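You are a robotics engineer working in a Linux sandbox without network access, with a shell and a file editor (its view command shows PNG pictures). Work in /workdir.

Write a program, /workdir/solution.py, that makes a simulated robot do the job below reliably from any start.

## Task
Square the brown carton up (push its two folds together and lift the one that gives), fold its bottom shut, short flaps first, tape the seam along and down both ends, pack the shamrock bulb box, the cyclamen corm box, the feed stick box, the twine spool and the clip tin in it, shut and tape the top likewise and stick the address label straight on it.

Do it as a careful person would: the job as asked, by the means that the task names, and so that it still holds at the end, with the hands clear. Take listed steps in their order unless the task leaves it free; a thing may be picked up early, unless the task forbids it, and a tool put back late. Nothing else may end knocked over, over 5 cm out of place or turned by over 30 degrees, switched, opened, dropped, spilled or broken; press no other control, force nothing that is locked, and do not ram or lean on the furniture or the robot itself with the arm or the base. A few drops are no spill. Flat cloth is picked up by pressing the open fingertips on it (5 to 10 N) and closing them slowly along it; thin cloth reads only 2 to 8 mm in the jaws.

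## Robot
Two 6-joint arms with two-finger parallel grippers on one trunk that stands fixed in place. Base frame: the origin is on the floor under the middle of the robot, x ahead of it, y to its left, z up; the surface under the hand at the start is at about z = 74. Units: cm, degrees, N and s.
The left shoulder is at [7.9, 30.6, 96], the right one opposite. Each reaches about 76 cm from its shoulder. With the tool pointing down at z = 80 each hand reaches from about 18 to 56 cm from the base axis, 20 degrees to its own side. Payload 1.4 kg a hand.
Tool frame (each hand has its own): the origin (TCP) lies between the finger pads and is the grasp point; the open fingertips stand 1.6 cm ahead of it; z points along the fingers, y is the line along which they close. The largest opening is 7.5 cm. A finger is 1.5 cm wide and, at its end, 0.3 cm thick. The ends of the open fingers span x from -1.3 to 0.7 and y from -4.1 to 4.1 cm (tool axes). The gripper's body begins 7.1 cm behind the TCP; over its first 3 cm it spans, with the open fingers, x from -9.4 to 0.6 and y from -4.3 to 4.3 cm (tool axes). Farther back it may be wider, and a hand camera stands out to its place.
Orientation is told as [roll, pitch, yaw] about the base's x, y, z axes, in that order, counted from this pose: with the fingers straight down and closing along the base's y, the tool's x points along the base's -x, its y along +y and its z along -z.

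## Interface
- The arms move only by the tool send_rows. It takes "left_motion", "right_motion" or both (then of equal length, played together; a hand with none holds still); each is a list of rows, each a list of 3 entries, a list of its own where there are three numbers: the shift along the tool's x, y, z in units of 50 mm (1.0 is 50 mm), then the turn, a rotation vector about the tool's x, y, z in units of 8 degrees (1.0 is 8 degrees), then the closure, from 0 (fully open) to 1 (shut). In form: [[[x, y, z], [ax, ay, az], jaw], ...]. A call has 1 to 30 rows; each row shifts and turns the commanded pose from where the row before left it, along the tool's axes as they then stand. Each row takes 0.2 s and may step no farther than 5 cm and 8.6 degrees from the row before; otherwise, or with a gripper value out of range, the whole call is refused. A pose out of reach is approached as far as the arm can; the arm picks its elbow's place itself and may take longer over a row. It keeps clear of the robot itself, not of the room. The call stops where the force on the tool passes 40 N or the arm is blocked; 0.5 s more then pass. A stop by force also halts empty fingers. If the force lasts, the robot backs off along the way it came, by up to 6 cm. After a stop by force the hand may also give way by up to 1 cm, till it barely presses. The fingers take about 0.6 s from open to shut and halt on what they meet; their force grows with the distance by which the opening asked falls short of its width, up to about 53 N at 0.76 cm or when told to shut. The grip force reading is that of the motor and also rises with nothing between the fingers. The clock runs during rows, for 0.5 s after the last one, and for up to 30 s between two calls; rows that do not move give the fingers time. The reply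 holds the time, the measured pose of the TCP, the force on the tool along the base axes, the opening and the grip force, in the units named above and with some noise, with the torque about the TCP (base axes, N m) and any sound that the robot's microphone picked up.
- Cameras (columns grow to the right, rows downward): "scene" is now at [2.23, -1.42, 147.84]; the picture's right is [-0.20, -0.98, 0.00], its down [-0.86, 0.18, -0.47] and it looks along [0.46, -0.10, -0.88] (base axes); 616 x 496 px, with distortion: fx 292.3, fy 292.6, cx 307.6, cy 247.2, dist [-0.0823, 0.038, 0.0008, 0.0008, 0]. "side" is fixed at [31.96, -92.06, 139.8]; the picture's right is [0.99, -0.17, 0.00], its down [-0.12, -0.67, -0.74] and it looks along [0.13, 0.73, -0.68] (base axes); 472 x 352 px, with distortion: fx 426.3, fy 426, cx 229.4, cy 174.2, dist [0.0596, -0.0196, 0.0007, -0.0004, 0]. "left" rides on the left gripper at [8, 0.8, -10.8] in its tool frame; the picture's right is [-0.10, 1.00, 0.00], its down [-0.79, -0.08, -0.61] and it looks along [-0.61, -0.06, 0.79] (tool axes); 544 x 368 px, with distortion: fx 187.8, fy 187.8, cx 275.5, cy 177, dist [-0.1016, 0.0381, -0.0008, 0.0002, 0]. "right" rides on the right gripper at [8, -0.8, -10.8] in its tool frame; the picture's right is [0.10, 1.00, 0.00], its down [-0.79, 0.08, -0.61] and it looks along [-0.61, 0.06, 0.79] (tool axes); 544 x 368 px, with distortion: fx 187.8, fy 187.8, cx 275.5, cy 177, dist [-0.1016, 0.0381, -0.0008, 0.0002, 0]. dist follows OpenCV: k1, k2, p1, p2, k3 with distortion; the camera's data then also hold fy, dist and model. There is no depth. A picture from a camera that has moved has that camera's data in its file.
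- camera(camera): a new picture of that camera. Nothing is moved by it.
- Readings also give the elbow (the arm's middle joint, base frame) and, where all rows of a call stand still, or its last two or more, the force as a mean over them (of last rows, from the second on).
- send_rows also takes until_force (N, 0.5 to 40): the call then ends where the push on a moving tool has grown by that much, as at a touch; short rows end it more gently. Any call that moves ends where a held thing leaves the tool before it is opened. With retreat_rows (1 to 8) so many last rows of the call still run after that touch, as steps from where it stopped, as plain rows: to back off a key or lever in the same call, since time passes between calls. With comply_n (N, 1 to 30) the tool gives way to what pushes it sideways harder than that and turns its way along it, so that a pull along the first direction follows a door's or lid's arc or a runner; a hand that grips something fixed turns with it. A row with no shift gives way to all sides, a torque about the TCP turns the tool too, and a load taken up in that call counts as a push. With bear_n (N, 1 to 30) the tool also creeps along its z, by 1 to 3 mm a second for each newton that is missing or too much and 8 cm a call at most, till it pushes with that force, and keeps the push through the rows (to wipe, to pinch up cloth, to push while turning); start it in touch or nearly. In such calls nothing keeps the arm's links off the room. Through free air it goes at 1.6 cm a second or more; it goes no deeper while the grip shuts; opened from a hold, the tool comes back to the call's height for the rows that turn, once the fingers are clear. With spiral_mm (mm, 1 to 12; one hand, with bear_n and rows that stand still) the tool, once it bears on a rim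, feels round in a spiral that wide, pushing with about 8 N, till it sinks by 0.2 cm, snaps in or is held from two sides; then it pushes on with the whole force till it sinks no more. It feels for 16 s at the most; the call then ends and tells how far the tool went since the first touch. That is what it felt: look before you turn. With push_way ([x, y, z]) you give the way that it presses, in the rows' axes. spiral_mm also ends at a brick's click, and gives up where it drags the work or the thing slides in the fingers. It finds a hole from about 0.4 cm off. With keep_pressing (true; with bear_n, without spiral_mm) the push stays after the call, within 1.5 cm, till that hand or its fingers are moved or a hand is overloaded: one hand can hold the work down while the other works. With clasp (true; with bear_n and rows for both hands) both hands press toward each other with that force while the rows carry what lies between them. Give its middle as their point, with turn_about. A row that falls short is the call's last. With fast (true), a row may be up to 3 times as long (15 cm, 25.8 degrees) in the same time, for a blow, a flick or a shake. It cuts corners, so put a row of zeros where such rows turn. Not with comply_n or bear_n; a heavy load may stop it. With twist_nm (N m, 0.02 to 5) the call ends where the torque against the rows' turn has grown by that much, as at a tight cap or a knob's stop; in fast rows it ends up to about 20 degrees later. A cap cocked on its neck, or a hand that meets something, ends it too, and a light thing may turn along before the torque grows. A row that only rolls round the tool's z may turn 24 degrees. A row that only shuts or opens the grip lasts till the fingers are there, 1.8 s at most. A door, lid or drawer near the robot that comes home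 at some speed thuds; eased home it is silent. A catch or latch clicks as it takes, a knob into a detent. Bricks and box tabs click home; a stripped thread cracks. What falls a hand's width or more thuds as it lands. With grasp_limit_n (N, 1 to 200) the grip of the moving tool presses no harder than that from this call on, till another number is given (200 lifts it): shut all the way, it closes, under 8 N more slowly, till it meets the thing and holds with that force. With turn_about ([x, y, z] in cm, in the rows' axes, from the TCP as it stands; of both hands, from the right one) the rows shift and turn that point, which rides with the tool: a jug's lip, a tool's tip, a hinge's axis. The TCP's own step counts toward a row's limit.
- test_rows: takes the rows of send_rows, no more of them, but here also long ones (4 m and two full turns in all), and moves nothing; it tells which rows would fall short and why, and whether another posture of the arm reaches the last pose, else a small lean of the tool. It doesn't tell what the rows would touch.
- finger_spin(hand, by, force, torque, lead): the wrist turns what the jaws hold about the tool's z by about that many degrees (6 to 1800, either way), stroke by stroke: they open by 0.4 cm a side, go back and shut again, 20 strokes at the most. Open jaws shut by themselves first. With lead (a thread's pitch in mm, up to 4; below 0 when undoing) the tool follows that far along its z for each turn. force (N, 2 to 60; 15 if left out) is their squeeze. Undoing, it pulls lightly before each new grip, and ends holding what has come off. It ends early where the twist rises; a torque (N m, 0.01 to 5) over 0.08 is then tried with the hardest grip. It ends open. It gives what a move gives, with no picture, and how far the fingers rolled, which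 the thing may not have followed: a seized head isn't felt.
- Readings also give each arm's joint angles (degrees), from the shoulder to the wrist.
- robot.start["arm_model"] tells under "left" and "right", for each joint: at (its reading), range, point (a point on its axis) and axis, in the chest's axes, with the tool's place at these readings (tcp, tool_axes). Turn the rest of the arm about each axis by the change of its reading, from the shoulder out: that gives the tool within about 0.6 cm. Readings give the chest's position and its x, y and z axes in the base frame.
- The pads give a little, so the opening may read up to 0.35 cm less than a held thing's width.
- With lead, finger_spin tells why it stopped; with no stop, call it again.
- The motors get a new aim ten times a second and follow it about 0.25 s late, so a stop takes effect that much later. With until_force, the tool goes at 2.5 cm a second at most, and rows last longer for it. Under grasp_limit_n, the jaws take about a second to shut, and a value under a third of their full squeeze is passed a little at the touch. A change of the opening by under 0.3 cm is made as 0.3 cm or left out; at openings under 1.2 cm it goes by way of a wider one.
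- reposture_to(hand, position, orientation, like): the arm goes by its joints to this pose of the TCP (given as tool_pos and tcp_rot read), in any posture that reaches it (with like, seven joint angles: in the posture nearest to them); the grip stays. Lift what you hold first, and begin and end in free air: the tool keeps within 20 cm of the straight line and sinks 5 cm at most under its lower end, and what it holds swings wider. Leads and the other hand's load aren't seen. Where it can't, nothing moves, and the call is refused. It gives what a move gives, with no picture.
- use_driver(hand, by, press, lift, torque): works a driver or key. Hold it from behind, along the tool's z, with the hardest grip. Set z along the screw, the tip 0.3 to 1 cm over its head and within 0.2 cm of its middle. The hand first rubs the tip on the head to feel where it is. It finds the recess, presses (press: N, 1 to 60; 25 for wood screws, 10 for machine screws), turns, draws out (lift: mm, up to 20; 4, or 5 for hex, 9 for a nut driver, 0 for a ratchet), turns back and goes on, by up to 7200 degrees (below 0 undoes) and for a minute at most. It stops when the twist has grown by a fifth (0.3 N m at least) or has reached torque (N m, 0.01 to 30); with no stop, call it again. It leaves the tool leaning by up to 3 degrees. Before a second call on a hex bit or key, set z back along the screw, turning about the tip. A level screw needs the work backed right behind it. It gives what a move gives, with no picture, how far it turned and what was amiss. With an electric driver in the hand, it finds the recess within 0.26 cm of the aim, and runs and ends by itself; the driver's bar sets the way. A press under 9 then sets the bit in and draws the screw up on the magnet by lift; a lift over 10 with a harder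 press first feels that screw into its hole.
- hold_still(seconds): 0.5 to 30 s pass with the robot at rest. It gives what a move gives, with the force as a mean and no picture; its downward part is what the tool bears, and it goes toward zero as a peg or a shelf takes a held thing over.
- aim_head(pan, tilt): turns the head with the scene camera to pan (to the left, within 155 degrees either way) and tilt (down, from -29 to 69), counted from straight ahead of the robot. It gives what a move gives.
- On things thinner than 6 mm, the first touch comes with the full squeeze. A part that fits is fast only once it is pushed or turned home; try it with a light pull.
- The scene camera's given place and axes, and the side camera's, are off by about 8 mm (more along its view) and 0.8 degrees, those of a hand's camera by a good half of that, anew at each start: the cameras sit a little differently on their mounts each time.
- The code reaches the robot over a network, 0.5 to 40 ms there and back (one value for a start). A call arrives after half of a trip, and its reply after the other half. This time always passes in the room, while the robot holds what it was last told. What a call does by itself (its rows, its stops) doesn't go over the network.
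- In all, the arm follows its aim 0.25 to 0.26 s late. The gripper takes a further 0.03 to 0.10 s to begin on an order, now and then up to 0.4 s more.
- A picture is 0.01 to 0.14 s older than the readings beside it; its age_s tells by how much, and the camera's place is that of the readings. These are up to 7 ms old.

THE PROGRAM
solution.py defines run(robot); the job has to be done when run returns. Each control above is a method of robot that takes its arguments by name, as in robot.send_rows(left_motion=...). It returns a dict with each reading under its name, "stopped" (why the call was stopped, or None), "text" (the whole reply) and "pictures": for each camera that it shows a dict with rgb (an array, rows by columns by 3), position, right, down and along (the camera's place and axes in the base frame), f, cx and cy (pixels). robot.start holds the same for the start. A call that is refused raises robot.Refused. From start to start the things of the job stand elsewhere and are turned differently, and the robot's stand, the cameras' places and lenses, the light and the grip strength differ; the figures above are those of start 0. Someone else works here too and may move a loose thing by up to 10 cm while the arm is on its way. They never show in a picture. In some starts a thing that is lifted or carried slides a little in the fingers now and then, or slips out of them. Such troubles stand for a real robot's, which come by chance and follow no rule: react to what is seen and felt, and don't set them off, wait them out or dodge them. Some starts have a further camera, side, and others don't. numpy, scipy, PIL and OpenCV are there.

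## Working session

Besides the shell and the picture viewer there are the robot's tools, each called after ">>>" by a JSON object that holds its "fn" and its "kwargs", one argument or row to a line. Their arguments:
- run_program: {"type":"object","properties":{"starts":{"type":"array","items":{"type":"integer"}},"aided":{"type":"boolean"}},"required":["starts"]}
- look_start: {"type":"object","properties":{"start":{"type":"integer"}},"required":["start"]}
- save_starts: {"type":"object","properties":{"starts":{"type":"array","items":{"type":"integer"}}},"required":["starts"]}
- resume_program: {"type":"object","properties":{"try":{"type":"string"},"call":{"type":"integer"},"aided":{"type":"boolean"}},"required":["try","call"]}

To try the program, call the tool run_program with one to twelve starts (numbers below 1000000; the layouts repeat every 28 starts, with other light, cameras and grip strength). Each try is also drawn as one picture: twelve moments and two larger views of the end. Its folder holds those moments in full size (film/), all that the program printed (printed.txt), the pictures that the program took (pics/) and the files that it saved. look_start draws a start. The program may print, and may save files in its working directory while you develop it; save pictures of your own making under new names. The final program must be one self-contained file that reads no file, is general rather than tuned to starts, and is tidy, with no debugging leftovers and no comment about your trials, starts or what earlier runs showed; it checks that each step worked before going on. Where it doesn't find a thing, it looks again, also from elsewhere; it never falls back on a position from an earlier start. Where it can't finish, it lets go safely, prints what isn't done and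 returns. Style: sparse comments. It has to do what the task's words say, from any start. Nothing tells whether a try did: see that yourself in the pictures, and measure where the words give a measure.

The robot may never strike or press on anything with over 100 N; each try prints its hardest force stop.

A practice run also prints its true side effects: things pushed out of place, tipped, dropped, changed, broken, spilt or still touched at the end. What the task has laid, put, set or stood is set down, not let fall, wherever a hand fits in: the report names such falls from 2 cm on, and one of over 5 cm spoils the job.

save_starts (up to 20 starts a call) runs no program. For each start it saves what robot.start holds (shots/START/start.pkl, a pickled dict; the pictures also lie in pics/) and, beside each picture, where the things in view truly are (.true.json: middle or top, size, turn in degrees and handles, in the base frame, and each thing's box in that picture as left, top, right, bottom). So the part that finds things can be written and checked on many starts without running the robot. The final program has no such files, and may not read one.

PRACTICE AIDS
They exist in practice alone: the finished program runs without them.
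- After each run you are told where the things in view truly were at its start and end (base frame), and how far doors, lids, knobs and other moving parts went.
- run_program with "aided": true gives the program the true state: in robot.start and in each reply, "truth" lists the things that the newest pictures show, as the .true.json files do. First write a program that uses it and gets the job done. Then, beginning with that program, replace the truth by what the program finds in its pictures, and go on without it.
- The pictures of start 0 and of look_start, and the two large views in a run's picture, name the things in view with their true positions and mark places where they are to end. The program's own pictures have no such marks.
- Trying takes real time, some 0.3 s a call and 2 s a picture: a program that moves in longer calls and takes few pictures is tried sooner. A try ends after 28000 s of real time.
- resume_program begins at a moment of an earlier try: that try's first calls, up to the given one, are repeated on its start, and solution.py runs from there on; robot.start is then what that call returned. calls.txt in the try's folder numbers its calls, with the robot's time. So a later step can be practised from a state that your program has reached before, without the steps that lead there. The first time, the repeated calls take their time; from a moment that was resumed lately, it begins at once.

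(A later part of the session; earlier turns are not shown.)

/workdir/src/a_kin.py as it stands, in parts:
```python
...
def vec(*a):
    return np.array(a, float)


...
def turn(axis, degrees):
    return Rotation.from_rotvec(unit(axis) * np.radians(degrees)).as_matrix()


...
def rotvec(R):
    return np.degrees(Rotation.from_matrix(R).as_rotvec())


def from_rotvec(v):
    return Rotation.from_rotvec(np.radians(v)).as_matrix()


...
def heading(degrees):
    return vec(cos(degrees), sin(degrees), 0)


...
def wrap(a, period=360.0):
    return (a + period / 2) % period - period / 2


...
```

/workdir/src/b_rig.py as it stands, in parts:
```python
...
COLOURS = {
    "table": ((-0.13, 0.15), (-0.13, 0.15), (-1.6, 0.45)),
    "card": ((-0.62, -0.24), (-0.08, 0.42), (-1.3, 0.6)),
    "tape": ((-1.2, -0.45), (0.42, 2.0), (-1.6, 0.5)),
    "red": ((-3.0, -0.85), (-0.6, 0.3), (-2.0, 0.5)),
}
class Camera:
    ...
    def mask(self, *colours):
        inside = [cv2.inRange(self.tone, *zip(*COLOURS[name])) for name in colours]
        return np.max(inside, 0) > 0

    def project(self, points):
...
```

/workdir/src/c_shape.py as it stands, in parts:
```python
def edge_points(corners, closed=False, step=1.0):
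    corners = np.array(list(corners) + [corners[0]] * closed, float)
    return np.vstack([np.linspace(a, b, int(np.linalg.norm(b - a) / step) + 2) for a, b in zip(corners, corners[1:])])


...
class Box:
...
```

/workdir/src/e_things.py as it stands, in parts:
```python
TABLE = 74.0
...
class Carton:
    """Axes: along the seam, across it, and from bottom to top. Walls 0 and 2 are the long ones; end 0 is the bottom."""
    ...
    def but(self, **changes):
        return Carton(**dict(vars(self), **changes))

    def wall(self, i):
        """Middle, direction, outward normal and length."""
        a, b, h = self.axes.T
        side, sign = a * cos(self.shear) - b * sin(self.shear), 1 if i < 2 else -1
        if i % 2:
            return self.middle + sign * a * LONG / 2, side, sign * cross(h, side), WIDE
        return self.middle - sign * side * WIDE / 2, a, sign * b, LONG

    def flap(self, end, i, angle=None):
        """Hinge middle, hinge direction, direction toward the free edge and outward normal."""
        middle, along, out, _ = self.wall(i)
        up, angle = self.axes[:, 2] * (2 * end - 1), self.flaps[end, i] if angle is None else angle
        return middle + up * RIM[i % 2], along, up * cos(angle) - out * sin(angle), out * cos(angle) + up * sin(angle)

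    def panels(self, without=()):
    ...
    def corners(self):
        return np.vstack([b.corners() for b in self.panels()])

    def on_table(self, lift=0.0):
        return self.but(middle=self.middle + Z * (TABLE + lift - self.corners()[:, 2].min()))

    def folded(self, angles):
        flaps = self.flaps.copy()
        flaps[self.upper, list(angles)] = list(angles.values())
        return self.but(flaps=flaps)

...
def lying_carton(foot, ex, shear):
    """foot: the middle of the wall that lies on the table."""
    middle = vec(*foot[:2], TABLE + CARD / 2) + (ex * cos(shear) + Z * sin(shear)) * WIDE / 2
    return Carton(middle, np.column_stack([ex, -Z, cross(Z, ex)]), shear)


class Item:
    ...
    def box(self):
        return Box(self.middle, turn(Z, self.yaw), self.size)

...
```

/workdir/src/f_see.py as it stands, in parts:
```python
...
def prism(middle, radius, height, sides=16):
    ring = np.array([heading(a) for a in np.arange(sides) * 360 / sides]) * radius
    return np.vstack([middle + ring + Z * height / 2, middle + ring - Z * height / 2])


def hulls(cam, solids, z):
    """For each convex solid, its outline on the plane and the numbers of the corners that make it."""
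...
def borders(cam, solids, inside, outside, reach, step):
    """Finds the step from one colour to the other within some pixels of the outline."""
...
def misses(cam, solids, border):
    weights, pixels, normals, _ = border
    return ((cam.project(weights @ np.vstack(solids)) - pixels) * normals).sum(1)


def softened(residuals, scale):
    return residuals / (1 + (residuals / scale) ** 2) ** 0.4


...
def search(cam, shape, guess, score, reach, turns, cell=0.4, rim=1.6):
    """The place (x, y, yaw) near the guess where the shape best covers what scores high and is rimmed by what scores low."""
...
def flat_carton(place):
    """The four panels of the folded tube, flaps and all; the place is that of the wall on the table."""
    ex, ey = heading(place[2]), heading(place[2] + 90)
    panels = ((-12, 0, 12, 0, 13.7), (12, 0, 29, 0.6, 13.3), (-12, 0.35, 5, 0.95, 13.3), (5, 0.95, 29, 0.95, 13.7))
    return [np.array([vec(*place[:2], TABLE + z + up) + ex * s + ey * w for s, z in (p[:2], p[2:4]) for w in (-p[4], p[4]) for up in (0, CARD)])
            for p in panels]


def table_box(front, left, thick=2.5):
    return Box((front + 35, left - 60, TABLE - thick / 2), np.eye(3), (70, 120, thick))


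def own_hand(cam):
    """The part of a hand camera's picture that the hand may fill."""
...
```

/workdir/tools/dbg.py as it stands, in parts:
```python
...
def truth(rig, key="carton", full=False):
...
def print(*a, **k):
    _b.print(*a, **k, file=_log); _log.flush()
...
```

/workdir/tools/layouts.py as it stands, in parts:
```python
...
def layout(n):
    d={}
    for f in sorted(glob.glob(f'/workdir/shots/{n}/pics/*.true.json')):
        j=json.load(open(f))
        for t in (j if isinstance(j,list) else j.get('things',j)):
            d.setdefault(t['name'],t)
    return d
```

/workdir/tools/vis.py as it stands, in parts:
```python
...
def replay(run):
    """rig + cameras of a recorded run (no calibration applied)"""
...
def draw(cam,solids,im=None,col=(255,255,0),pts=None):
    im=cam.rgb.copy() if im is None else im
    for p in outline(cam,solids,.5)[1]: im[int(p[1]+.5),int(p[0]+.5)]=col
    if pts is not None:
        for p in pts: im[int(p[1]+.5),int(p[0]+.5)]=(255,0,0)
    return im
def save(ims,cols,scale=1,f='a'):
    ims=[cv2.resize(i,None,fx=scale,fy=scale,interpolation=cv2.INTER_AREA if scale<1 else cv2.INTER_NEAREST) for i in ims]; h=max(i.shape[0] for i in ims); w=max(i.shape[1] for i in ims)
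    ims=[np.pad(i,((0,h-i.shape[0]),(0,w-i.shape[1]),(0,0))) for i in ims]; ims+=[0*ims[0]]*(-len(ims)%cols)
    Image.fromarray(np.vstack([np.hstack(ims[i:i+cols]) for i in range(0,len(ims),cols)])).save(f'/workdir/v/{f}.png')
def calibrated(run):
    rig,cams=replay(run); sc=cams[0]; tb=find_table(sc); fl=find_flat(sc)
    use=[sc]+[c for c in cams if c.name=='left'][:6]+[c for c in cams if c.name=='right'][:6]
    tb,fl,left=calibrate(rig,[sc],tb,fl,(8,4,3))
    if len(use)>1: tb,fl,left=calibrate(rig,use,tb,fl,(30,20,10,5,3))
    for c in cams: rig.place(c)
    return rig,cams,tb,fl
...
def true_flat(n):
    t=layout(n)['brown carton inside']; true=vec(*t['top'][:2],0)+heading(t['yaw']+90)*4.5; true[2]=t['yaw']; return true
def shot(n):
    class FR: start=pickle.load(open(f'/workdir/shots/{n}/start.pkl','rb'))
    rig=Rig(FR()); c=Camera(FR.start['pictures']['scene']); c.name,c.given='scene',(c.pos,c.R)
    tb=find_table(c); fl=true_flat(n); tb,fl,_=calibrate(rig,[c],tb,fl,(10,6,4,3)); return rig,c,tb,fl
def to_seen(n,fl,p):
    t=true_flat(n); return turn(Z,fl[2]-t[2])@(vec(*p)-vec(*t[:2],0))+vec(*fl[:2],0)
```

View /workdir/v/a.png

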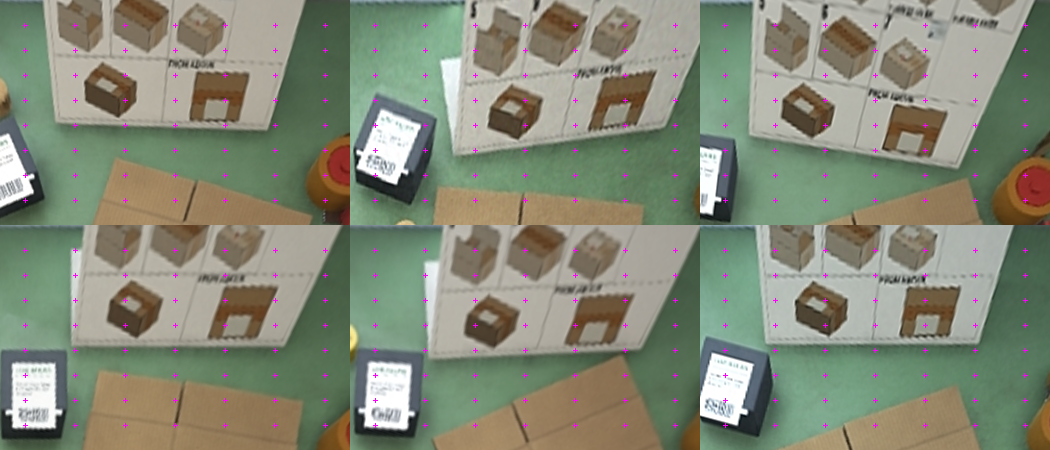

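```bash
cd /workdir; python3 - <<'E'
s=open('src/b_rig.py').read()
s=s.replace('''    "table": ((-0.13, 0.15), (-0.13, 0.15), (-1.6, 0.45)),
''','''    "table": ((-0.12, 0.11), (-0.15, 0.15), (-1.6, 0.45)),
    "green": ((0.12, 1.0), (-0.08, 0.7), (-2.0, 0.6)),
    "pink": ((-1.5, -0.38), (-1.2, -0.27), (-1.5, 1.0)),
    "blue": ((-0.14, 0.8), (-1.3, -0.32), (-2.0, 0.8)),
    "yellow": ((-0.4, -0.1), (0.25, 2.0), (-1.2, 0.9)),
    "tan": ((-0.58, -0.3), (0.0, 0.36), (-1.0, 0.7)),
    "white": ((-0.36, -0.12), (-0.34, 0.0), (-0.2, 1.2)),
    "black": ((-0.34, -0.05), (-0.6, -0.15), (-3.0, -0.3)),
''')
open('src/b_rig.py','w').write(s)
s=open('src/f_see.py').read()
s=s.replace('thick=2.5','thick=2.35')
s=s.replace('''def softened(residuals, scale):
    return residuals / (1 + (residuals / scale) ** 2) ** 0.4
''','''def refine(cams, shape, guess, inside, spread, reaches=(5, 3, 2), step=0.5):
    """Fits the shape's values to its borders with the table. Gives them, their deviations and the share of the outline seen."""
    values, spread = np.array(guess, float), np.array(spread, float)
    masks = [(cam.mask(*inside) & ~own_hand(cam), cam.mask("table")) for cam in cams]
    for reach in reaches:
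        found = [borders(cam, shape(values), *pair, reach, step) for cam, pair in zip(cams, masks)]
        for scale in (0.5 * reach, 0.25 * reach):
            trials = [shape(values + change) for change in np.vstack([0 * spread, np.diag(spread) * 0.002])]
            r, *moved = (np.concatenate([misses(cam, solids, border) for cam, border in zip(cams, found)]) for solids in trials)
            J = (np.array(moved) - r).T / 0.002
            weights = 0.5 / (1 + (r / scale) ** 2) ** 2
            cover = np.linalg.inv((J.T * weights) @ J + np.eye(len(values)))
            values = values - spread * (cover @ ((J.T * weights) @ r + (values - guess) / spread))
    return values, spread * np.sqrt(np.diag(cover)), (np.abs(r) < 1.2).sum() / max(1, sum(border[3] for border in found))
''')
s+='''

ITEMS = {"shamrock bulb box": ("green", (7.5, 4.8, 4.0)), "cyclamen corm box": ("pink", (7.5, 4.8, 4.0)),
         "feed stick box": ("blue", (9.0, 4.2, 2.4)), "twine spool": ("tan", (4.8, 4.8, 3.8)), "clip tin": ("yellow", (5.4, 5.4, 3.0))}
LABEL = vec(11.4, 7.6, 0.02)


def covered(cam, solids, grow=0):
    """The pixels that the solids fill."""
    mask = np.zeros(cam.rgb.shape[:2], np.uint8)
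    for flat, _ in hulls(cam, solids, TABLE):
        rim = edge_points(np.c_[flat, np.full(len(flat), TABLE)], True, 2)
        cv2.fillPoly(mask, [np.int32(np.clip(cam.project(rim), -2000, 2000) * 16)], 1, shift=4)
    return cv2.dilate(mask, np.ones((2 * grow + 1,) * 2)) > 0


def locate(cam, shape, guess, reach, turns, colours, others=(), ignore=None, least=0.6, cell=0.4):
    """Looks for a thing of these colours on the table. Gives its place, or None."""
    free = ~own_hand(cam) if ignore is None else ~own_hand(cam) & ~ignore
    score = np.float32((cam.mask(*colours) - 0.3 * cam.mask("table")) * free)
    place, _ = search(cam, shape, np.array(guess, float), score, reach, turns, cell * 1.5)
    place, _ = search(cam, shape, place, score, 3, turns if len(turns) == 1 else np.asarray(turns) + guess[2] - place[2], cell)
    scale = np.clip(cam.K[0, 0] / np.linalg.norm(cam.pos - vec(*place[:2], TABLE)), 3, 8)
    place, _, seen = refine([cam], shape, place, colours + others, (1.5, 1.5, 10), (scale, 3, 2))
    body = covered(cam, shape(place))
    filled = (cam.mask(*colours) & body & free).sum() / max(1, (body & free).sum())
    return place if seen > 0.25 and filled > least else None


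def item_shape(size):
    if size[0] == size[1]:
        return lambda place: [prism(vec(*place[:2], TABLE + size[2] / 2), size[0] / 2, size[2])]
    return lambda place: [Box(vec(*place[:2], TABLE + size[2] / 2), turn(Z, place[2]), size).corners()]


def find_item(cam, name, near, reach, ignore=None):
    colour, size = ITEMS[name]
    turns = [0] if size[0] == size[1] else np.arange(-90, 90, 7.5)
    place = locate(cam, item_shape(size), vec(*near[:2], 0), reach, turns, (colour,), ("white",), ignore, 0.3)
    return None if place is None else Item(name, vec(*place[:2], TABLE + size[2] / 2), place[2], size)


def gun_shape(place):
    middle, axes = lying_gun(place)
    return [Box(middle + axes @ vec(-8.8, -1.65, 0), axes, (13.1, 2.3, 3.3)).corners(), prism(middle + axes @ vec(3.9, 1, 0), 5.25, 4.8, 24)]


def lying_gun(place):
    return vec(*place[:2], TABLE + 2.9), turn(Z, place[2])


def find_gun(cam, near, reach, ignore=None):
    return locate(cam, gun_shape, near, reach, np.arange(-180, 180, 5), ("red", "tape"), (), ignore, 0.5)


def feeder_shape(place):
    """The place is that of the label, which points away from the robot."""
    axes = turn(Z, place[2])
    top = vec(*place[:2], TABLE + 7.5)
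    return [Box(top + axes @ vec(2.6, 0, -3.75), axes, (11.8, 12, 7.5)).corners(), Box(top, axes, LABEL).corners()]


def find_feeder(cam, near, reach, ignore=None):
    return locate(cam, feeder_shape, near, reach, np.arange(-45, 46, 5), ("black", "white"), (), ignore)


def poster_box(place):
    axes = turn(Z, place[2]) @ turn(Y, 27)
    return Box(vec(*place[:2], TABLE) + axes @ vec(0.2, 0, 14.85), axes, (0.4, 42, 29.7))


def find_poster(cam, table):
    shape = lambda place: [poster_box(place).corners()[[0, 2, 4, 6]] + up * poster_box(place).axes[:, 2] for up in (0,)]
    return locate(cam, lambda place: [poster_box(place).corners()], vec(table[0] + 44, table[1] - 60, 0), 22, np.arange(-24, 25, 3), ("white",), ("card",), None, 0.3)
'''
s=s.replace('''    shape = lambda place: [poster_box(place).corners()[[0, 2, 4, 6]] + up * poster_box(place).axes[:, 2] for up in (0,)]
''','')
open('src/f_see.py','w').write(s)
E
cat > /tmp/s1.py <<'E'
exec(open('/workdir/tools/vis.py').read()); import time
ims=[]
jobs=[(n,'run') for n in (1,2,9,13,20,23)]+[(n,'shot') for n in range(28) if n not in (1,2,9,13,20,23)]
for n,kind in jobs:
    if kind=='run': rig,cams,tb,fl=calibrated(f'057_start{n}'); c=cams[0]
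    else: rig,c,tb,fl=shot(n)
    t0=time.time(); L=layout(n); off=~covered(c,[Box((tb[0]+35,tb[1]-60,TABLE+2),np.eye(3),(70,120,4)).corners()])|covered(c,flat_carton(fl),2)
    po=find_poster(c,tb); S=[]
    if po is not None: off|=covered(c,[poster_box(po).corners()]); S.append([poster_box(po).corners()])
    fe=find_feeder(c,vec(tb[0]+30,tb[1]-30,0),25,off); out=[]
    if fe is not None:
        t=L['address label']; out.append('F%+.1f,%+.1f,%+.0f'%(*(fe[:2]-to_seen(n,fl,t['centre'])[:2]),fe[2]-t['yaw']-90-fl[2]+true_flat(n)[2])); off|=covered(c,feeder_shape(fe)); S.append(feeder_shape(fe))
    else: out.append('F none')
    for k in ITEMS:
        it=find_item(c,k,vec(tb[0]+30,tb[1]-25),36,off); t=L[k]
        if it is None: out.append(k[:2]+' none'); continue
        out.append(k[:2]+'%+.1f,%+.1f'%tuple((it.middle-to_seen(n,fl,t['centre']))[:2])+('' if it.round else ',%+.0f'%wrap(it.yaw-t['yaw']-fl[2]+true_flat(n)[2],180))); S.append(item_shape(it.size)([*it.middle[:2],it.yaw]))
    if kind=='run':
        g=find_gun(c,vec(tb[0]+25,tb[1]-95,0),25,off); out.append(f'gun {g}')
        if n in (9,13,23): out.append(str(g[:2]-to_seen(n,fl,{9:(50.1,-54.7,0),13:(50.4,-69.1,0),23:(49.2,-52.8,0)}[n])[:2]))
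        im=draw(c,gun_shape(g))
        for s in S: draw(c,s,im)
        ims.append(im[70:350,60:560])
    print(n,' '.join(out),'P',None if po is None else (po-vec(*tb,0)).round(),f'{time.time()-t0:.0f}s')
save(ims[:4],2)
E
python3 /tmp/s1.py
```

```text
1 F+0.7,+0.7,+0 sh-0.4,-0.0,+2 cy-0.1,+0.2,+0 fe-0.5,+0.2,-0 tw-0.1,+0.5 cl-0.3,+0.3 gun [ 53.83 -45.4   -3.76] P [ 45. -57.  -2.] 0s
2 F+1.0,-0.2,+1 sh+0.2,+0.5,+0 cy+0.1,+0.3,-0 fe+0.2,+0.4,+1 tw-0.0,+0.2 cl+0.4,+0.4 gun [ 60.87 -69.32 -13.79] P None 0s
9 F+0.3,+0.1,+3 sh-0.4,+0.1,+0 cy-0.6,+0.2,+1 fe-0.4,+0.3,+1 tw-0.6,+0.4 cl-0.4,+0.5 gun [ 49.58 -54.47   5.55] [0.31 0.17] P [ 40. -55.  -9.] 0s
13 F-0.3,+0.5,-1 sh-0.3,+0.4,+2 cy-0.0,+0.5,+0 fe-0.1,+0.5,-0 tw-0.2,+0.4 cl-0.1,+0.4 gun [ 50.63 -69.84   9.59] [-0.22  0.  ] P None 0s
20 F-0.1,+0.3,+1 sh-0.2,+0.3,+0 cy+0.0,+0.1,+1 fe-0.1,+0.5,+2 tw-0.1,+0.3 cl+0.3,+0.2 gun [ 46.61 -73.39  29.77] P None 0s
23 F-0.3,+0.2,+0 sh-0.3,+0.2,+1 cy-0.1,+0.2,+0 fe+0.0,+0.1,-3 tw-0.2,+0.1 cl+0.0,+0.3 gun [ 48.38 -52.88  29.71] [-0.01 -0.15] P [ 46. -59.  -0.] 0s
0 F+1.1,+0.2,+0 sh-0.1,+0.5,+1 cy+0.1,+0.4,+1 fe-0.0,+0.5,+1 tw-0.1,+0.4 cl+0.2,+0.5 P None 0s
3 F+0.8,+0.1,+0 sh-0.7,+0.3,+18 cy-0.1,+0.2,+1 fe-0.1,+0.2,+2 tw-0.1,+0.1 cl+0.1,+0.1 P None 0s
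4 F+0.8,+0.2,-1 sh-0.4,+0.2,-0 cy-0.2,+0.3,+0 fe-0.3,+0.2,+0 tw-0.3,+0.2 cl-0.3,+0.2 P None 0s
5 F+0.9,+0.1,-1 sh-0.3,+0.1,+3 cy-0.1,+0.1,+1 fe-0.2,-0.0,+0 tw-0.1,+0.1 cl-0.1,+0.1 P None 0s
6 F+0.7,+0.2,-1 sh-0.3,+0.2,+0 cy-0.1,+0.3,+1 fe-0.2,+0.3,+2 tw-0.3,+0.3 cl-0.0,+0.4 P None 0s
7 F+0.2,+0.2,+0 sh-1.0,+0.3,+4 cy-0.6,+0.2,+2 fe-0.9,+0.0,-1 tw-0.9,+0.1 cl-0.7,+0.4 P None 0s
8 F+0.6,+0.6,-1 sh-0.7,+0.6,-2 cy-0.5,+0.7,+0 fe-0.4,+0.5,+1 tw-0.4,+0.6 cl-0.3,+0.7 P [ 46. -49.  -2.] 0s
10 F none sh+0.1,+0.5,-1 cy+0.3,+0.3,-0 fe+0.3,+0.3,-1 tw+0.3,+0.4 cl+0.3,+0.3 P None 0s
11 F+0.7,+0.6,+0 sh-0.3,+0.5,+2 cy-0.2,+0.5,-1 fe-0.3,+0.6,+2 tw-0.4,+0.5 cl-0.1,+0.5 P None 0s
12 F+0.8,+0.6,+1 sh-0.3,+0.2,-2 cy-0.1,+0.3,+0 fe-0.3,+0.7,+2 tw-0.3,+0.6 cl-0.2,+0.5 P None 0s
14 F+0.3,+0.1,+1 sh none cy-0.6,+0.0,+1 fe-0.7,+0.1,-1 tw-0.6,+0.4 cl-0.7,+0.1 P None 0s
15 F-0.7,+0.2,+0 sh-0.5,+0.1,+1 cy-0.5,+0.3,+0 fe-0.6,+0.2,+0 tw-0.5,+0.4 cl-0.4,+0.2 P None 0s
16 F+0.7,+0.2,+0 sh-0.5,+0.3,+6 cy-0.2,+0.2,+1 fe-0.3,+0.2,+1 tw-0.3,+0.2 cl none P None 0s
17 F+0.7,+0.5,+1 sh-0.4,+0.3,+3 cy-0.4,+0.6,+2 fe-0.6,+0.6,+0 tw-0.4,+0.6 cl-0.5,+0.7 P None 0s
18 F+0.8,+0.6,+0 sh-0.4,+0.2,-1 cy-0.2,+0.4,+0 fe-0.3,+0.4,-0 tw-0.4,+0.3 cl-0.1,+0.6 P None 0s
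19 F+0.9,+0.3,-0 sh-0.2,+0.5,+0 cy+0.2,+0.5,+0 fe+0.1,+0.7,-1 tw-0.1,+0.2 cl+0.3,+0.4 P None 0s
21 F+0.5,-0.4,+6 sh none cy+0.3,+0.6,+2 fe-0.0,+0.4,-1 tw+0.1,+0.5 cl+0.4,+0.5 P None 0s
22 F none sh-0.4,+0.4,+1 cy-0.3,+0.4,+1 fe-0.5,+0.3,-0 tw-0.5,+0.4 cl-0.1,+0.5 P None 0s
24 F-0.3,+0.3,-1 sh-0.5,+0.2,+0 cy-0.1,+0.2,-1 fe-0.5,+0.4,+1 tw-0.2,+0.3 cl-0.3,+0.3 P None 0s
25 F none sh-0.4,+0.4,-0 cy-0.1,+0.5,-1 fe-0.3,+0.3,-1 tw-0.2,+0.4 cl-0.3,+0.4 P None 0s
26 F+1.7,+0.2,-2 sh-0.9,-0.0,+2 cy-0.8,+0.3,-2 fe-0.6,+0.1,+1 tw-0.9,+0.1 cl-0.6,+0.5 P None 0s
27 F+0.7,+0.2,-2 sh-0.3,+0.1,-2 cy-0.1,+0.2,+0 fe-0.3,+0.1,-3 tw-0.0,+0.2 cl+0.2,+0.3 P None 0s
```

View /workdir/v/a.png

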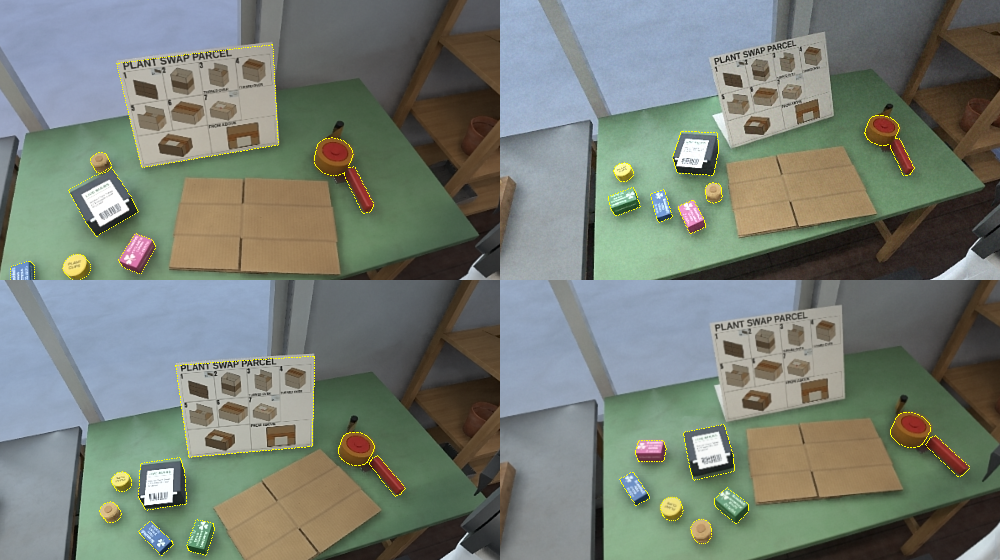

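```bash
cd /workdir; cat > /tmp/s2.py <<'E'
exec(open('/workdir/tools/vis.py').read())
ims=[]
for n,k in ((10,'address label'),(22,'address label'),(25,'address label'),(14,'shamrock bulb box'),(21,'shamrock bulb box'),(3,'shamrock bulb box'),(16,'clip tin')):
    rig,c,tb,fl=shot(n); p=to_seen(n,fl,layout(n)[k]['centre']); u,v=c.project(p).astype(int); s=np.s_[v-35:v+35,u-35:u+35]
    m=np.dstack([c.mask('black','green','yellow'),c.mask('table'),c.mask('white')]).astype('u1')*255
    ims.append(np.vstack([c.rgb[s],m[s]]))
    if 'label' in k: print(n,np.percentile(c.tone[s][c.tone[s][...,2]<-.4],(10,50,90),0).tolist())
save(ims,7,2)
for n in (2,13,20):
    rig,cams,tb,fl=calibrated(f'057_start{n}'); c=cams[0]; m=covered(c,[poster_box(vec(tb[0]+46,tb[1]-58,0)).corners()]); print(np.percentile(c.tone[m],(25,50,75),0).tolist())
# feeder geometry
def shp(v):
    axes=turn(Z,v[2]); top=vec(*v[:2],TABLE+7.5)
    return [Box(top+axes@vec((v[3]+v[4])/2,0,-3.75),axes,(v[4]-v[3],v[5],7.5)).corners(),Box(top,axes,LABEL).corners()]
for n in (9,20,23):
    rig,cams,tb,fl=calibrated(f'057_start{n}'); t=layout(n)['address label']; p=to_seen(n,fl,t['centre'])
    print(n,p,*refine([c for c in cams if np.linalg.norm(c.pos-p)<(50 if c.name!='scene' else 200)],shp,(*p[:2],t['yaw']+90,-3.3,8.5,12),('black','white'),(.3,.3,3,1,1,1)))
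E
python3 /tmp/s2.py | sed 's/\(\.[0-9][0-9]\)[0-9]*/\1/g'
```

```text
10 [[-0.22, -0.27, -1.41], [-0.19, -0.23, -0.67], [-0.04, -0.06, -0.45]]
22 [[-0.25, -0.25, -1.19], [-0.06, -0.06, -0.65], [-0.01, 0.11, -0.42]]
25 [[-0.79, -0.43, -1.21], [-0.06, -0.14, -0.58], [-0.00, 0.05, -0.42]]
[[-0.26, -0.17, -0.03], [-0.24, -0.16, 0.25], [-0.19, -0.08, 0.31]]
[[-0.29, -0.18, -0.04], [-0.25, -0.17, 0.28], [-0.24, -0.10, 0.34]]
[[-0.29, -0.17, -0.07], [-0.25, -0.15, 0.25], [-0.24, -0.08, 0.31]]
9 [53.14  9.42 81.5 ] [52.87  9.6  -9.07 -2.35  8.11 11.71] [0.07 0.03 0.39 0.08 0.1  0.06] 0.39
20 [53.93 -7.03 81.5 ] [54.06 -6.82 -2.86 -2.51  8.34 11.88] [0.07 0.03 0.35 0.08 0.23 0.07] 0.34
23 [55.5  13.24 81.5 ] [ 55.48  13.44 -16.02  -3.18   8.09  11.8 ] [0.13 0.05 0.39 0.16 0.15 0.09] 0.32
```

View /workdir/v/a.png

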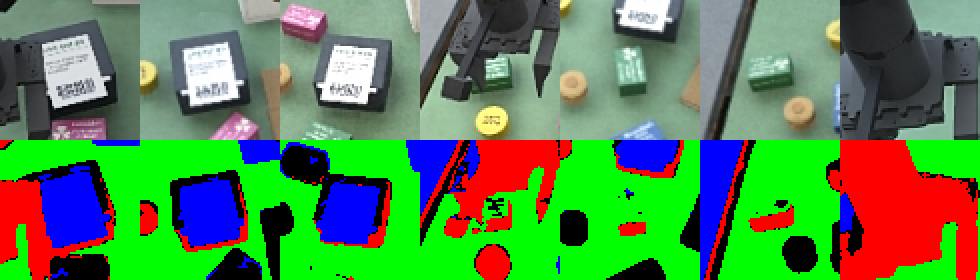

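```bash
cd /workdir; python3 - <<'E'
s=open('src/b_rig.py').read()
s=s.replace('''    "white": ((-0.36, -0.12), (-0.34, 0.0), (-0.2, 1.2)),
    "black": ((-0.34, -0.05), (-0.6, -0.15), (-3.0, -0.3)),
''','''    "white": ((-0.36, -0.12), (-0.34, -0.03), (0.15, 1.2)),
    "grey": ((-0.36, -0.05), (-0.5, -0.14), (-3.0, 1.2)),
''')
s=s.replace('''        inside = [cv2.inRange(self.tone, *zip(*COLOURS[name])) for name in colours]
        return np.max(inside, 0) > 0
''','''        return np.any([self.printed() if name == "print" else cv2.inRange(self.tone, *zip(*COLOURS[name])) for name in colours], 0)

    def printed(self):
        """Fine white print on green, which blurs to the table's colour."""
        light, table = self.tone[..., 2], self.mask("table")
        grain = cv2.GaussianBlur(np.abs(light - cv2.medianBlur(light, 5)), (0, 0), 1.5)
        return table & (light > -0.25) & (grain > 0.012 + 1.5 * np.median(grain[table]))
''')
open('src/b_rig.py','w').write(s)
s=open('src/f_see.py').read()
s=s.replace('''(cam.mask(*inside) & ~own_hand(cam), cam.mask("table")) for cam in cams]''','''(cam.mask(*inside) & ~own_hand(cam), cam.mask("table") & ~cam.mask(*inside)) for cam in cams]''')
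s=s.replace('''((-12, 0, 12, 0, 13.7), (12, 0, 29, 0.6, 13.3), (-12, 0.35, 5, 0.95, 13.3), (5, 0.95, 29, 0.95, 13.7))''','''((-11.7, 0, 12.3, 0, 13.7), (12.3, 0, 29.2, 0.6, 13.3), (-11.7, 0.35, 5.3, 0.95, 13.3), (5.3, 0.95, 29.2, 0.95, 13.7))''')
s=s.replace('vec(2.6, 0, -3.75), axes, (11.8, 12, 7.5))','vec(2.85, 0, -3.75), axes, (10.7, 11.8, 7.5))').replace('("black", "white"), (), ignore)','("grey", "white"), (), ignore)')
s=s.replace('("white",), ("card",), None, 0.3)','("grey", "white"), ("card",), None, 0.3)')
s=s.replace('''    place = locate(cam, item_shape(size), vec(*near[:2], 0), reach, turns, (colour,), ("white",), ignore, 0.3)''','''    others = ("white", "print") if colour == "green" else ("white",)
    place = locate(cam, item_shape(size), vec(*near[:2], 0), reach, turns, (colour,), others, ignore, 0.12 if colour == "green" else 0.3)''')
s=s.replace('''    place, _ = search(cam, shape, place, score, 3, turns if len(turns) == 1 else np.asarray(turns) + guess[2] - place[2], cell)
''','''    score = np.float32((cam.mask(*colours) + 0.7 * cam.mask(*others, *colours) - 0.3 * cam.mask("table")) * free)
    place, _ = search(cam, shape, vec(*place[:2], guess[2]), score, 3.5, turns, cell)
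''')
open('src/f_see.py','w').write(s)
E
python3 /tmp/s1.py | cut -c1-150
```

```text
1 F-0.1,+0.1,+1 sh-0.4,-0.3,+1 cy-0.3,-0.1,-0 fe-0.5,-0.1,-0 tw-0.2,+0.2 cl-0.4,+0.0 gun [ 53.88 -45.35  -3.77] P [ 45. -57.  -2.] 0s
2 F+0.2,-0.2,-1 sh+0.1,-0.1,-4 cy+0.1,+0.0,-1 fe+0.2,+0.1,+1 tw-0.1,-0.1 cl+0.3,+0.1 gun [ 60.92 -69.35 -13.95] P None 0s
9 F-0.2,+0.1,+0 sh-0.3,-0.1,-0 cy-0.5,+0.0,+2 fe-0.4,+0.1,+0 tw-0.5,+0.1 cl-0.3,+0.3 gun [ 49.54 -54.39   5.74] [ 0.3  -0.01] P [ 40. -55.  -9.] 0s
13 F-0.0,+0.1,-0 sh-0.3,+0.1,+1 cy-0.1,+0.2,+1 fe-0.2,+0.2,-0 tw-0.3,+0.1 cl-0.2,+0.2 gun [ 50.81 -70.    11.12] [-0.17 -0.38] P None 0s
20 F+0.2,-0.1,-1 sh-0.1,+0.0,+1 cy+0.1,-0.2,-1 fe+0.0,+0.1,+1 tw+0.0,+0.0 cl+0.4,-0.0 gun [ 46.52 -73.33  28.17] P None 0s
23 F+0.1,-0.1,-1 sh-0.2,-0.2,-0 cy-0.1,-0.1,+0 fe+0.1,-0.1,-2 tw-0.1,-0.2 cl+0.1,+0.1 gun [ 48.42 -52.82  29.67] [ 0.06 -0.35] P [ 46. -59.  -0.] 0s
0 F+0.3,+0.1,-1 sh-0.1,+0.3,+2 cy+0.1,+0.1,+0 fe-0.0,+0.2,+1 tw-0.1,+0.1 cl+0.2,+0.2 P None 0s
3 F+0.0,-0.2,-1 sh-0.2,-0.5,-7 cy-0.1,-0.1,+0 fe-0.1,-0.1,+1 tw-0.1,-0.2 cl+0.1,-0.1 P None 0s
4 F-0.1,-0.1,-1 sh-0.4,-0.0,-0 cy-0.2,-0.0,+0 fe-0.3,-0.1,+0 tw-0.3,-0.1 cl-0.3,-0.1 P None 0s
5 F-0.0,-0.2,-1 sh-0.3,-0.1,+1 cy-0.1,-0.1,+1 fe-0.1,-0.3,+0 tw+0.0,-0.2 cl-0.0,-0.1 P None 0s
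6 F+0.0,-0.1,+0 sh-0.2,-0.0,+0 cy-0.1,-0.1,+1 fe-0.1,+0.0,+2 tw-0.2,-0.0 cl+0.1,+0.1 P None 0s
7 F-0.6,-0.1,+0 sh-1.0,+0.0,+0 cy-0.7,-0.1,+2 fe-0.8,-0.2,-1 tw-0.8,-0.2 cl-0.7,+0.1 P None 0s
8 F-0.1,+0.4,-2 sh-0.5,+0.3,-0 cy-0.3,+0.4,+1 fe-0.0,+0.2,-5 tw-0.3,+0.3 cl-0.1,+0.5 P None 0s
10 F+0.2,-0.2,-0 sh-0.1,+0.1,+0 cy+0.1,+0.0,+0 fe+0.1,+0.0,-1 tw+0.1,+0.1 cl+0.1,+0.0 P None 0s
11 F+0.0,+0.2,+0 sh-0.2,+0.3,+0 cy-0.1,+0.2,-1 fe-0.2,+0.3,+2 tw-0.3,+0.2 cl+0.0,+0.2 P None 0s
12 F+0.0,+0.2,+0 sh-0.4,+0.0,+2 cy-0.2,+0.0,-1 fe-0.3,+0.4,+2 tw-0.3,+0.3 cl-0.2,+0.2 P None 0s
14 F-0.3,-0.1,-1 sh none cy-0.5,-0.1,+1 fe-0.6,-0.2,-1 tw-0.5,+0.0 cl-0.5,-0.1 P None 0s
15 F-0.4,-0.0,-1 sh-0.6,-0.1,-1 cy-0.5,+0.0,+0 fe-0.6,-0.1,+0 tw-0.6,+0.1 cl-0.4,-0.0 P None 0s
16 F-0.0,-0.0,-0 sh-0.3,-0.2,-3 cy-0.2,-0.0,+1 fe-0.3,+0.0,+1 tw-0.3,-0.0 cl none P None 0s
17 F+0.0,+0.3,+1 sh-0.3,+0.0,+2 cy-0.2,+0.3,+2 fe-0.5,+0.3,+0 tw-0.3,+0.3 cl-0.3,+0.4 P None 0s
18 F+0.0,+0.2,+0 sh-0.3,+0.1,+0 cy-0.1,+0.1,+1 fe-0.2,+0.1,-0 tw-0.3,+0.1 cl+0.1,+0.3 P None 0s
19 F-0.0,+0.1,-1 sh-0.4,+0.2,+1 cy-0.1,+0.2,+1 fe-0.2,+0.4,-1 tw-0.3,-0.0 cl+0.1,+0.1 P None 0s
21 F+0.1,+0.1,-2 sh-0.2,+0.2,-1 cy+0.1,+0.3,+2 fe-0.2,+0.1,-1 tw-0.0,+0.2 cl+0.2,+0.2 P None 0s
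22 F-0.2,+0.1,+0 sh-0.4,+0.2,+1 cy-0.3,+0.1,+1 fe-0.5,+0.0,-0 tw-0.5,+0.1 cl-0.2,+0.2 P None 0s
24 F+0.1,-0.2,-0 sh-0.4,-0.0,+1 cy-0.1,-0.1,-3 fe-0.4,+0.1,+1 tw-0.1,+0.0 cl-0.3,+0.0 P None 0s
25 F+0.1,+0.1,-2 sh-0.3,+0.1,-0 cy+0.0,+0.2,-1 fe-0.2,+0.0,-1 tw-0.1,+0.1 cl-0.1,+0.1 P None 0s
26 F-0.4,+0.0,-1 sh-0.7,-0.2,+1 cy-0.6,+0.0,-1 fe-0.4,-0.2,-0 tw-0.8,-0.2 cl-0.4,+0.2 P None 0s
27 F-0.1,-0.2,-1 sh-0.4,-0.3,-1 cy-0.1,-0.1,-0 fe-0.3,-0.2,-2 tw-0.0,-0.1 cl+0.2,-0.0 P [ 70. -53.   0.] 0s
```

```bash
cd /workdir; python3 - <<'E'
s=open('src/f_see.py').read()
a=s.index('def poster_box')
s=s[:a]+'''def poster_box(place, height=29.7):
    axes = turn(Z, place[2]) @ turn(Y, 27)
    return Box(vec(*place[:2], TABLE) + axes @ vec(0.2, 0, height / 2), axes, (0.4, 42, height))


def find_poster(cam, table):
    guess = vec(table[0] + 44, table[1] - 60, 0)
    return locate(cam, lambda place: [poster_box(place, 8).corners()], guess, 20, np.arange(-24, 25, 3), ("grey", "white"), ("card",), None, 0.3)


def track(cams, guess, reach=4.0, turns=14.0, flaps=(), shear=0.0, hidden=None):
    """The carton on the table near the guess, with the angles of some upper flaps. Also gives deviations and the share seen."""
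    def carton(v):
        loose = guess.but(shear=guess.shear + v[3]).folded(dict(zip(flaps, v[4:])))
        return loose.but(middle=vec(*v[:2], 0), axes=turn(Z, v[2]) @ guess.axes).on_table()

    def shape(v):
        return [box.corners() for box in carton(v).panels()]

    cam, angles = cams[0], np.r_[0, guess.flaps[guess.upper, list(flaps)]]
    score = np.float32(cam.mask("card", "tape")) - cam.mask("table")
    place, _ = search(cam, lambda p: shape(np.r_[p, angles]), vec(*guess.middle[:2], 0), score, reach, np.linspace(-turns, turns, 2 * round(turns / 3) + 1))
    spread = np.r_[2, 2, 6, shear + 1e-3, np.full(len(flaps), 20)]
    values, errors, seen = refine(cams, shape, np.r_[place, angles], ("card", "tape"), spread, (10, 6, 3, 2), 0.7)
    return carton(values), errors, seen
'''
open('src/f_see.py','w').write(s)
E
python3 /tmp/s1.py | head -6 | sed 's/.*P/P/' | tr '\n' ' '
cat >> tools/vis.py <<'E'
def fit_truth(truth,guess):
    obs=[];a=guess.shear;fl=guess.flaps.copy();W=('front','right','back','left')
    for t in truth.values():
        w=t['name'].split()
        if t['name']=='brown carton': obs.append((None,0,t['centre']))
        elif 'carton' in w and w[-1]=='wall':
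            obs.append((None,W.index(w[2]),t['centre'])); a=180-t['now'] if w[2]=='back' else t['now']
        elif 'carton' in w and w[-1]=='flap':
            e=int(w[3]=='top'); fl[e,W.index(w[2])]=t['now']; obs.append((e,W.index(w[2]),t['pivot']))
    if len(obs)<3: return None
    def make(x): return Carton(guess.middle+x[:3],from_rotvec(x[3:6])@guess.axes,a,fl)
    def f(x):
        c=make(x); return np.r_[np.concatenate([(c.wall(i)[0] if e is None else c.flap(e,i)[0])-p for e,i,p in obs]),x*.002]
    return make(least_squares(f,np.zeros(6)).x)
E
cat > /tmp/t1.py <<'E'
exec(open('/workdir/tools/vis.py').read()); import time
rig,cams=replay('056_start4'); cams=[c for c in cams if c.name=='scene']; rng=np.random.default_rng(0)
c=cams[len(cams)//3]; green=c.mask('table'); e=np.zeros(6); S=[table_box(30,45).corners()]
for reach in (10,5,3):
    b=borders(rig.place(c,e),S,green,~green&~c.mask('card'),reach,1); e=least_squares(lambda v:np.r_[misses(rig.place(c,v),S,b),v],e,loss='cauchy',f_scale=.5).x
rig.head_error=e; print(e)
t=lying_carton(vec(49.5,-6.5,0),heading(-90),30); ims=[]; last=None
for c in cams:
    rig.place(c); t=fit_truth(c.truth,t) or t
    if abs(t.corners()[:,2].min()-74)>.5 or np.abs(t.axes[2]).max()<.995: continue
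    if last is not None and np.abs(last.flaps-t.flaps).max()<3 and np.abs(last.middle-t.middle).max()<.3 and abs(last.shear-t.shear)<3: continue
    last=t; lying=abs(t.axes[2,2])<.5
    fl=() if lying else tuple(i for i in range(4) if t.flaps[t.upper,i]<88)
    g=t.but(middle=t.middle+rng.normal(size=3)*1.5,axes=turn(Z,rng.normal()*5)@t.axes,shear=t.shear+(rng.normal()*8 if lying else 0)).folded({i:t.flaps[t.upper,i]+rng.normal()*10 for i in fl}).on_table()
    t0=time.time(); k,err,seen=track([c],g,flaps=fl,shear=15*lying)
    print(c.n,'lying' if lying else 'up',round(t.shear),t.flaps[t.upper].round(),'d',(k.middle-t.middle)[:2].round(1),rotvec(k.axes@t.axes.T)[2].round(1),round(k.shear-t.shear),(k.flaps-t.flaps)[t.upper].round(),'sd',err[:3].round(1),err[3:].round(),f'{seen:.2f} {time.time()-t0:.1f}s')
    im=draw(c,[b.corners() for b in k.panels()])[130:330,200:440].copy(); cv2.putText(im,str(c.n),(2,12),0,.4,(255,255,0)); ims.append(im)
save(ims[:20],5,.9)
E
python3 /tmp/t1.py | sed 's/\. / /g; s/\.\]/]/g; s/  */ /g'
```

```text
P [ 45. -57.  -2.] 0s P [ 40. -47.   5.] 0s P None 0s P [ 46. -60.  -0.] 0s P None 0s P [ 46. -59.  -0.] 0s [ 0.08 0.12 0.27 -1.6 -0.15 0 ]
8 lying 33 [ 0 -0 0 0] d [0.4 0.4] -0.1 1 [0 0 0 0] sd [0.1 0.1 0.3] [1] 0.78 0.1s
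10 lying 83 [ 0 -0 0 0] d [0.6 0.3] -0.1 1 [0 0 0 0] sd [0.1 0.1 0.5] [1] 0.41 0.1s
14 lying 135 [ 0 -0 0 0] d [ 0.5 -0 ] 0.1 -1 [0 0 0 0] sd [0.1 0.1 0.6] [1] 0.35 0.1s
18 lying 85 [ 0 -0 0 0] d [0.6 0.3] -0.1 1 [0 0 0 0] sd [0.1 0 0.3] [0] 0.76 0.1s
24 lying 88 [ 0 -0 0 0] d [0.6 0.2] -0.5 1 [0 0 0 0] sd [0.1 0 0.4] [0] 0.66 0.1s
33 up 84 [ 0 -0 0 1] d [0.4 0.2] -0.0 0 [ 2 -0 7 4] sd [0.1 0.1 0.5] [0 4 1 6 2] 0.81 0.1s
38 up 88 [-2 69 -2 68] d [0.3 0.2] -0.0 0 [ 0 5 11 -13] sd [0.1 0.1 0.5] [ 0 1 19 18 20] 0.64 0.1s
46 up 88 [40 94 -1 97] d [0.3 0.3] -0.1 0 [ 2 0 16 0] sd [0.1 0.1 0.5] [0 3 5] 0.61 0.1s
49 up 88 [74 88 -1 89] d [0.3 0.2] -0.1 0 [ 2 0 11 0] sd [0.1 0.1 0.5] [0 3 5] 0.65 0.1s
53 up 88 [36 84 -1 88] d [0.3 0.3] -0.5 0 [ 2 -13 10 0] sd [0.1 0.1 0.5] [ 0 2 20 6] 0.79 0.1s
58 up 90 [29 89 74 89] d [0.3 0.4] -0.2 0 [1 0 0 0] sd [0.1 0.1 0.4] [0 2 3] 0.80 0.1s
63 up 90 [29 87 36 86] d [0.4 0.3] -0.8 0 [ 1 6 52 -4] sd [0.1 0.1 0.5] [ 0 2 20 3 5] 0.73 0.1s
67 up 90 [88 90 88 90] d [0.4 0.2] 0.1 0 [ 1 0 19 0] sd [0.1 0.1 0.4] [ 0 3 20] 0.58 0.1s
69 up 90 [43 87 43 87] d [0.3 0.3] 0.1 0 [ 2 6 17 13] sd [0.1 0.1 0.6] [ 0 3 20 16 20] 0.49 0.1s
75 up 90 [43 87 43 87] d [0.3 0.2] -0.2 0 [ 2 -6 44 10] sd [0.1 0.1 0.5] [ 0 3 5 4 20] 0.66 0.1s
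77 up 90 [43 87 43 87] d [0.4 0.1] 0.2 0 [-2 10 -1 -4] sd [0.1 0.1 0.4] [ 0 3 19 2 4] 0.75 0.1s
79 up 90 [43 87 43 87] d [0.4 0 ] 0.3 0 [-1 5 -2 1] sd [0.1 0.1 0.4] [ 0 2 19 1 20] 0.62 0.1s
83 up 90 [42 87 43 87] d [0.4 0.1] 0.1 0 [ 1 8 -3 12] sd [0.1 0.1 0.4] [ 0 2 19 1 20] 0.75 0.1s
107 up 90 [90 90 90 90] d [0.3 0.1] 0.1 0 [0 0 0 0] sd [0.1 0.1 0.4] [0] 0.59 0.1s
157 lying 90 [ 1 0 1 -0] d [0.3 0.2] -0.2 1 [0 0 0 0] sd [0.1 0.1 0.4] [0] 0.73 0.1s
170 up 90 [ 1 0 1 -0] d [0.1 0.3] 0.3 0 [ 0 -1 10 3] sd [0.1 0.1 0.4] [ 0 1 1 12 2] 0.83 0.1s
174 up 90 [ 1 0 1 -0] d [0.2 0.4] -0.0 0 [ 0 -1 3 5] sd [0.1 0.1 0.4] [0 1 1 4 3] 0.95 0.1s
208 up 90 [ 1 0 1 -0] d [0.2 0.4] -0.2 0 [ 1 -0 3 4] sd [0.1 0.1 0.4] [0 1 1 4 2] 0.85 0.1s
250 up 90 [ 2 0 1 -0] d [0.2 0.3] 0.1 0 [ 0 -1 1 6] sd [0.1 0.1 0.3] [0 1 1 2 3] 0.90 0.1s
279 up 90 [ 2 66 1 65] d [0.2 0.4] 0.1 0 [-0 -1 -0 16] sd [0.1 0.1 0.3] [ 0 1 20 1 20] 0.77 0.1s
286 up 90 [ 1 90 40 94] d [0.1 0.4] 0.1 0 [-0 0 2 0] sd [0.1 0.1 0.4] [0 1 2] 0.63 0.1s
289 up 90 [ 1 89 73 89] d [0.2 0.4] 0.2 0 [-0 0 1 0] sd [0.1 0.1 0.3] [0 1 3] 0.74 0.1s
293 up 90 [ 1 86 35 86] d [0.2 0.3] -0.2 0 [-0 -6 3 4] sd [0.1 0.1 0.3] [ 0 1 20 2 20] 0.88 0.1s
298 up 90 [73 89 34 89] d [0.2 0.2] -0.3 0 [-1 0 2 0] sd [0.1 0.1 0.3] [0 4 2] 0.76 0.1s
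302 up 90 [35 86 34 86] d [0.1 0.4] -0.1 0 [35 -7 2 -5] sd [0.1 0.1 0.4] [ 0 8 13 2 12] 0.74 0.1s
309 up 90 [35 86 34 86] d [0.1 0.3] 0.0 0 [-7 -7 2 1] sd [0.1 0.1 0.4] [ 0 9 20 3 20] 0.54 0.1s
311 up 90 [35 86 34 86] d [0.2 0.3] 0.3 0 [-3 -5 -2 -7] sd [0.1 0.1 0.4] [0 2 4 3 5] 0.68 0.1s
322 up 90 [90 90 88 90] d [0.2 0.2] 0.3 0 [0 0 0 0] sd [0.1 0.1 0.4] [0] 0.69 0.1s
```

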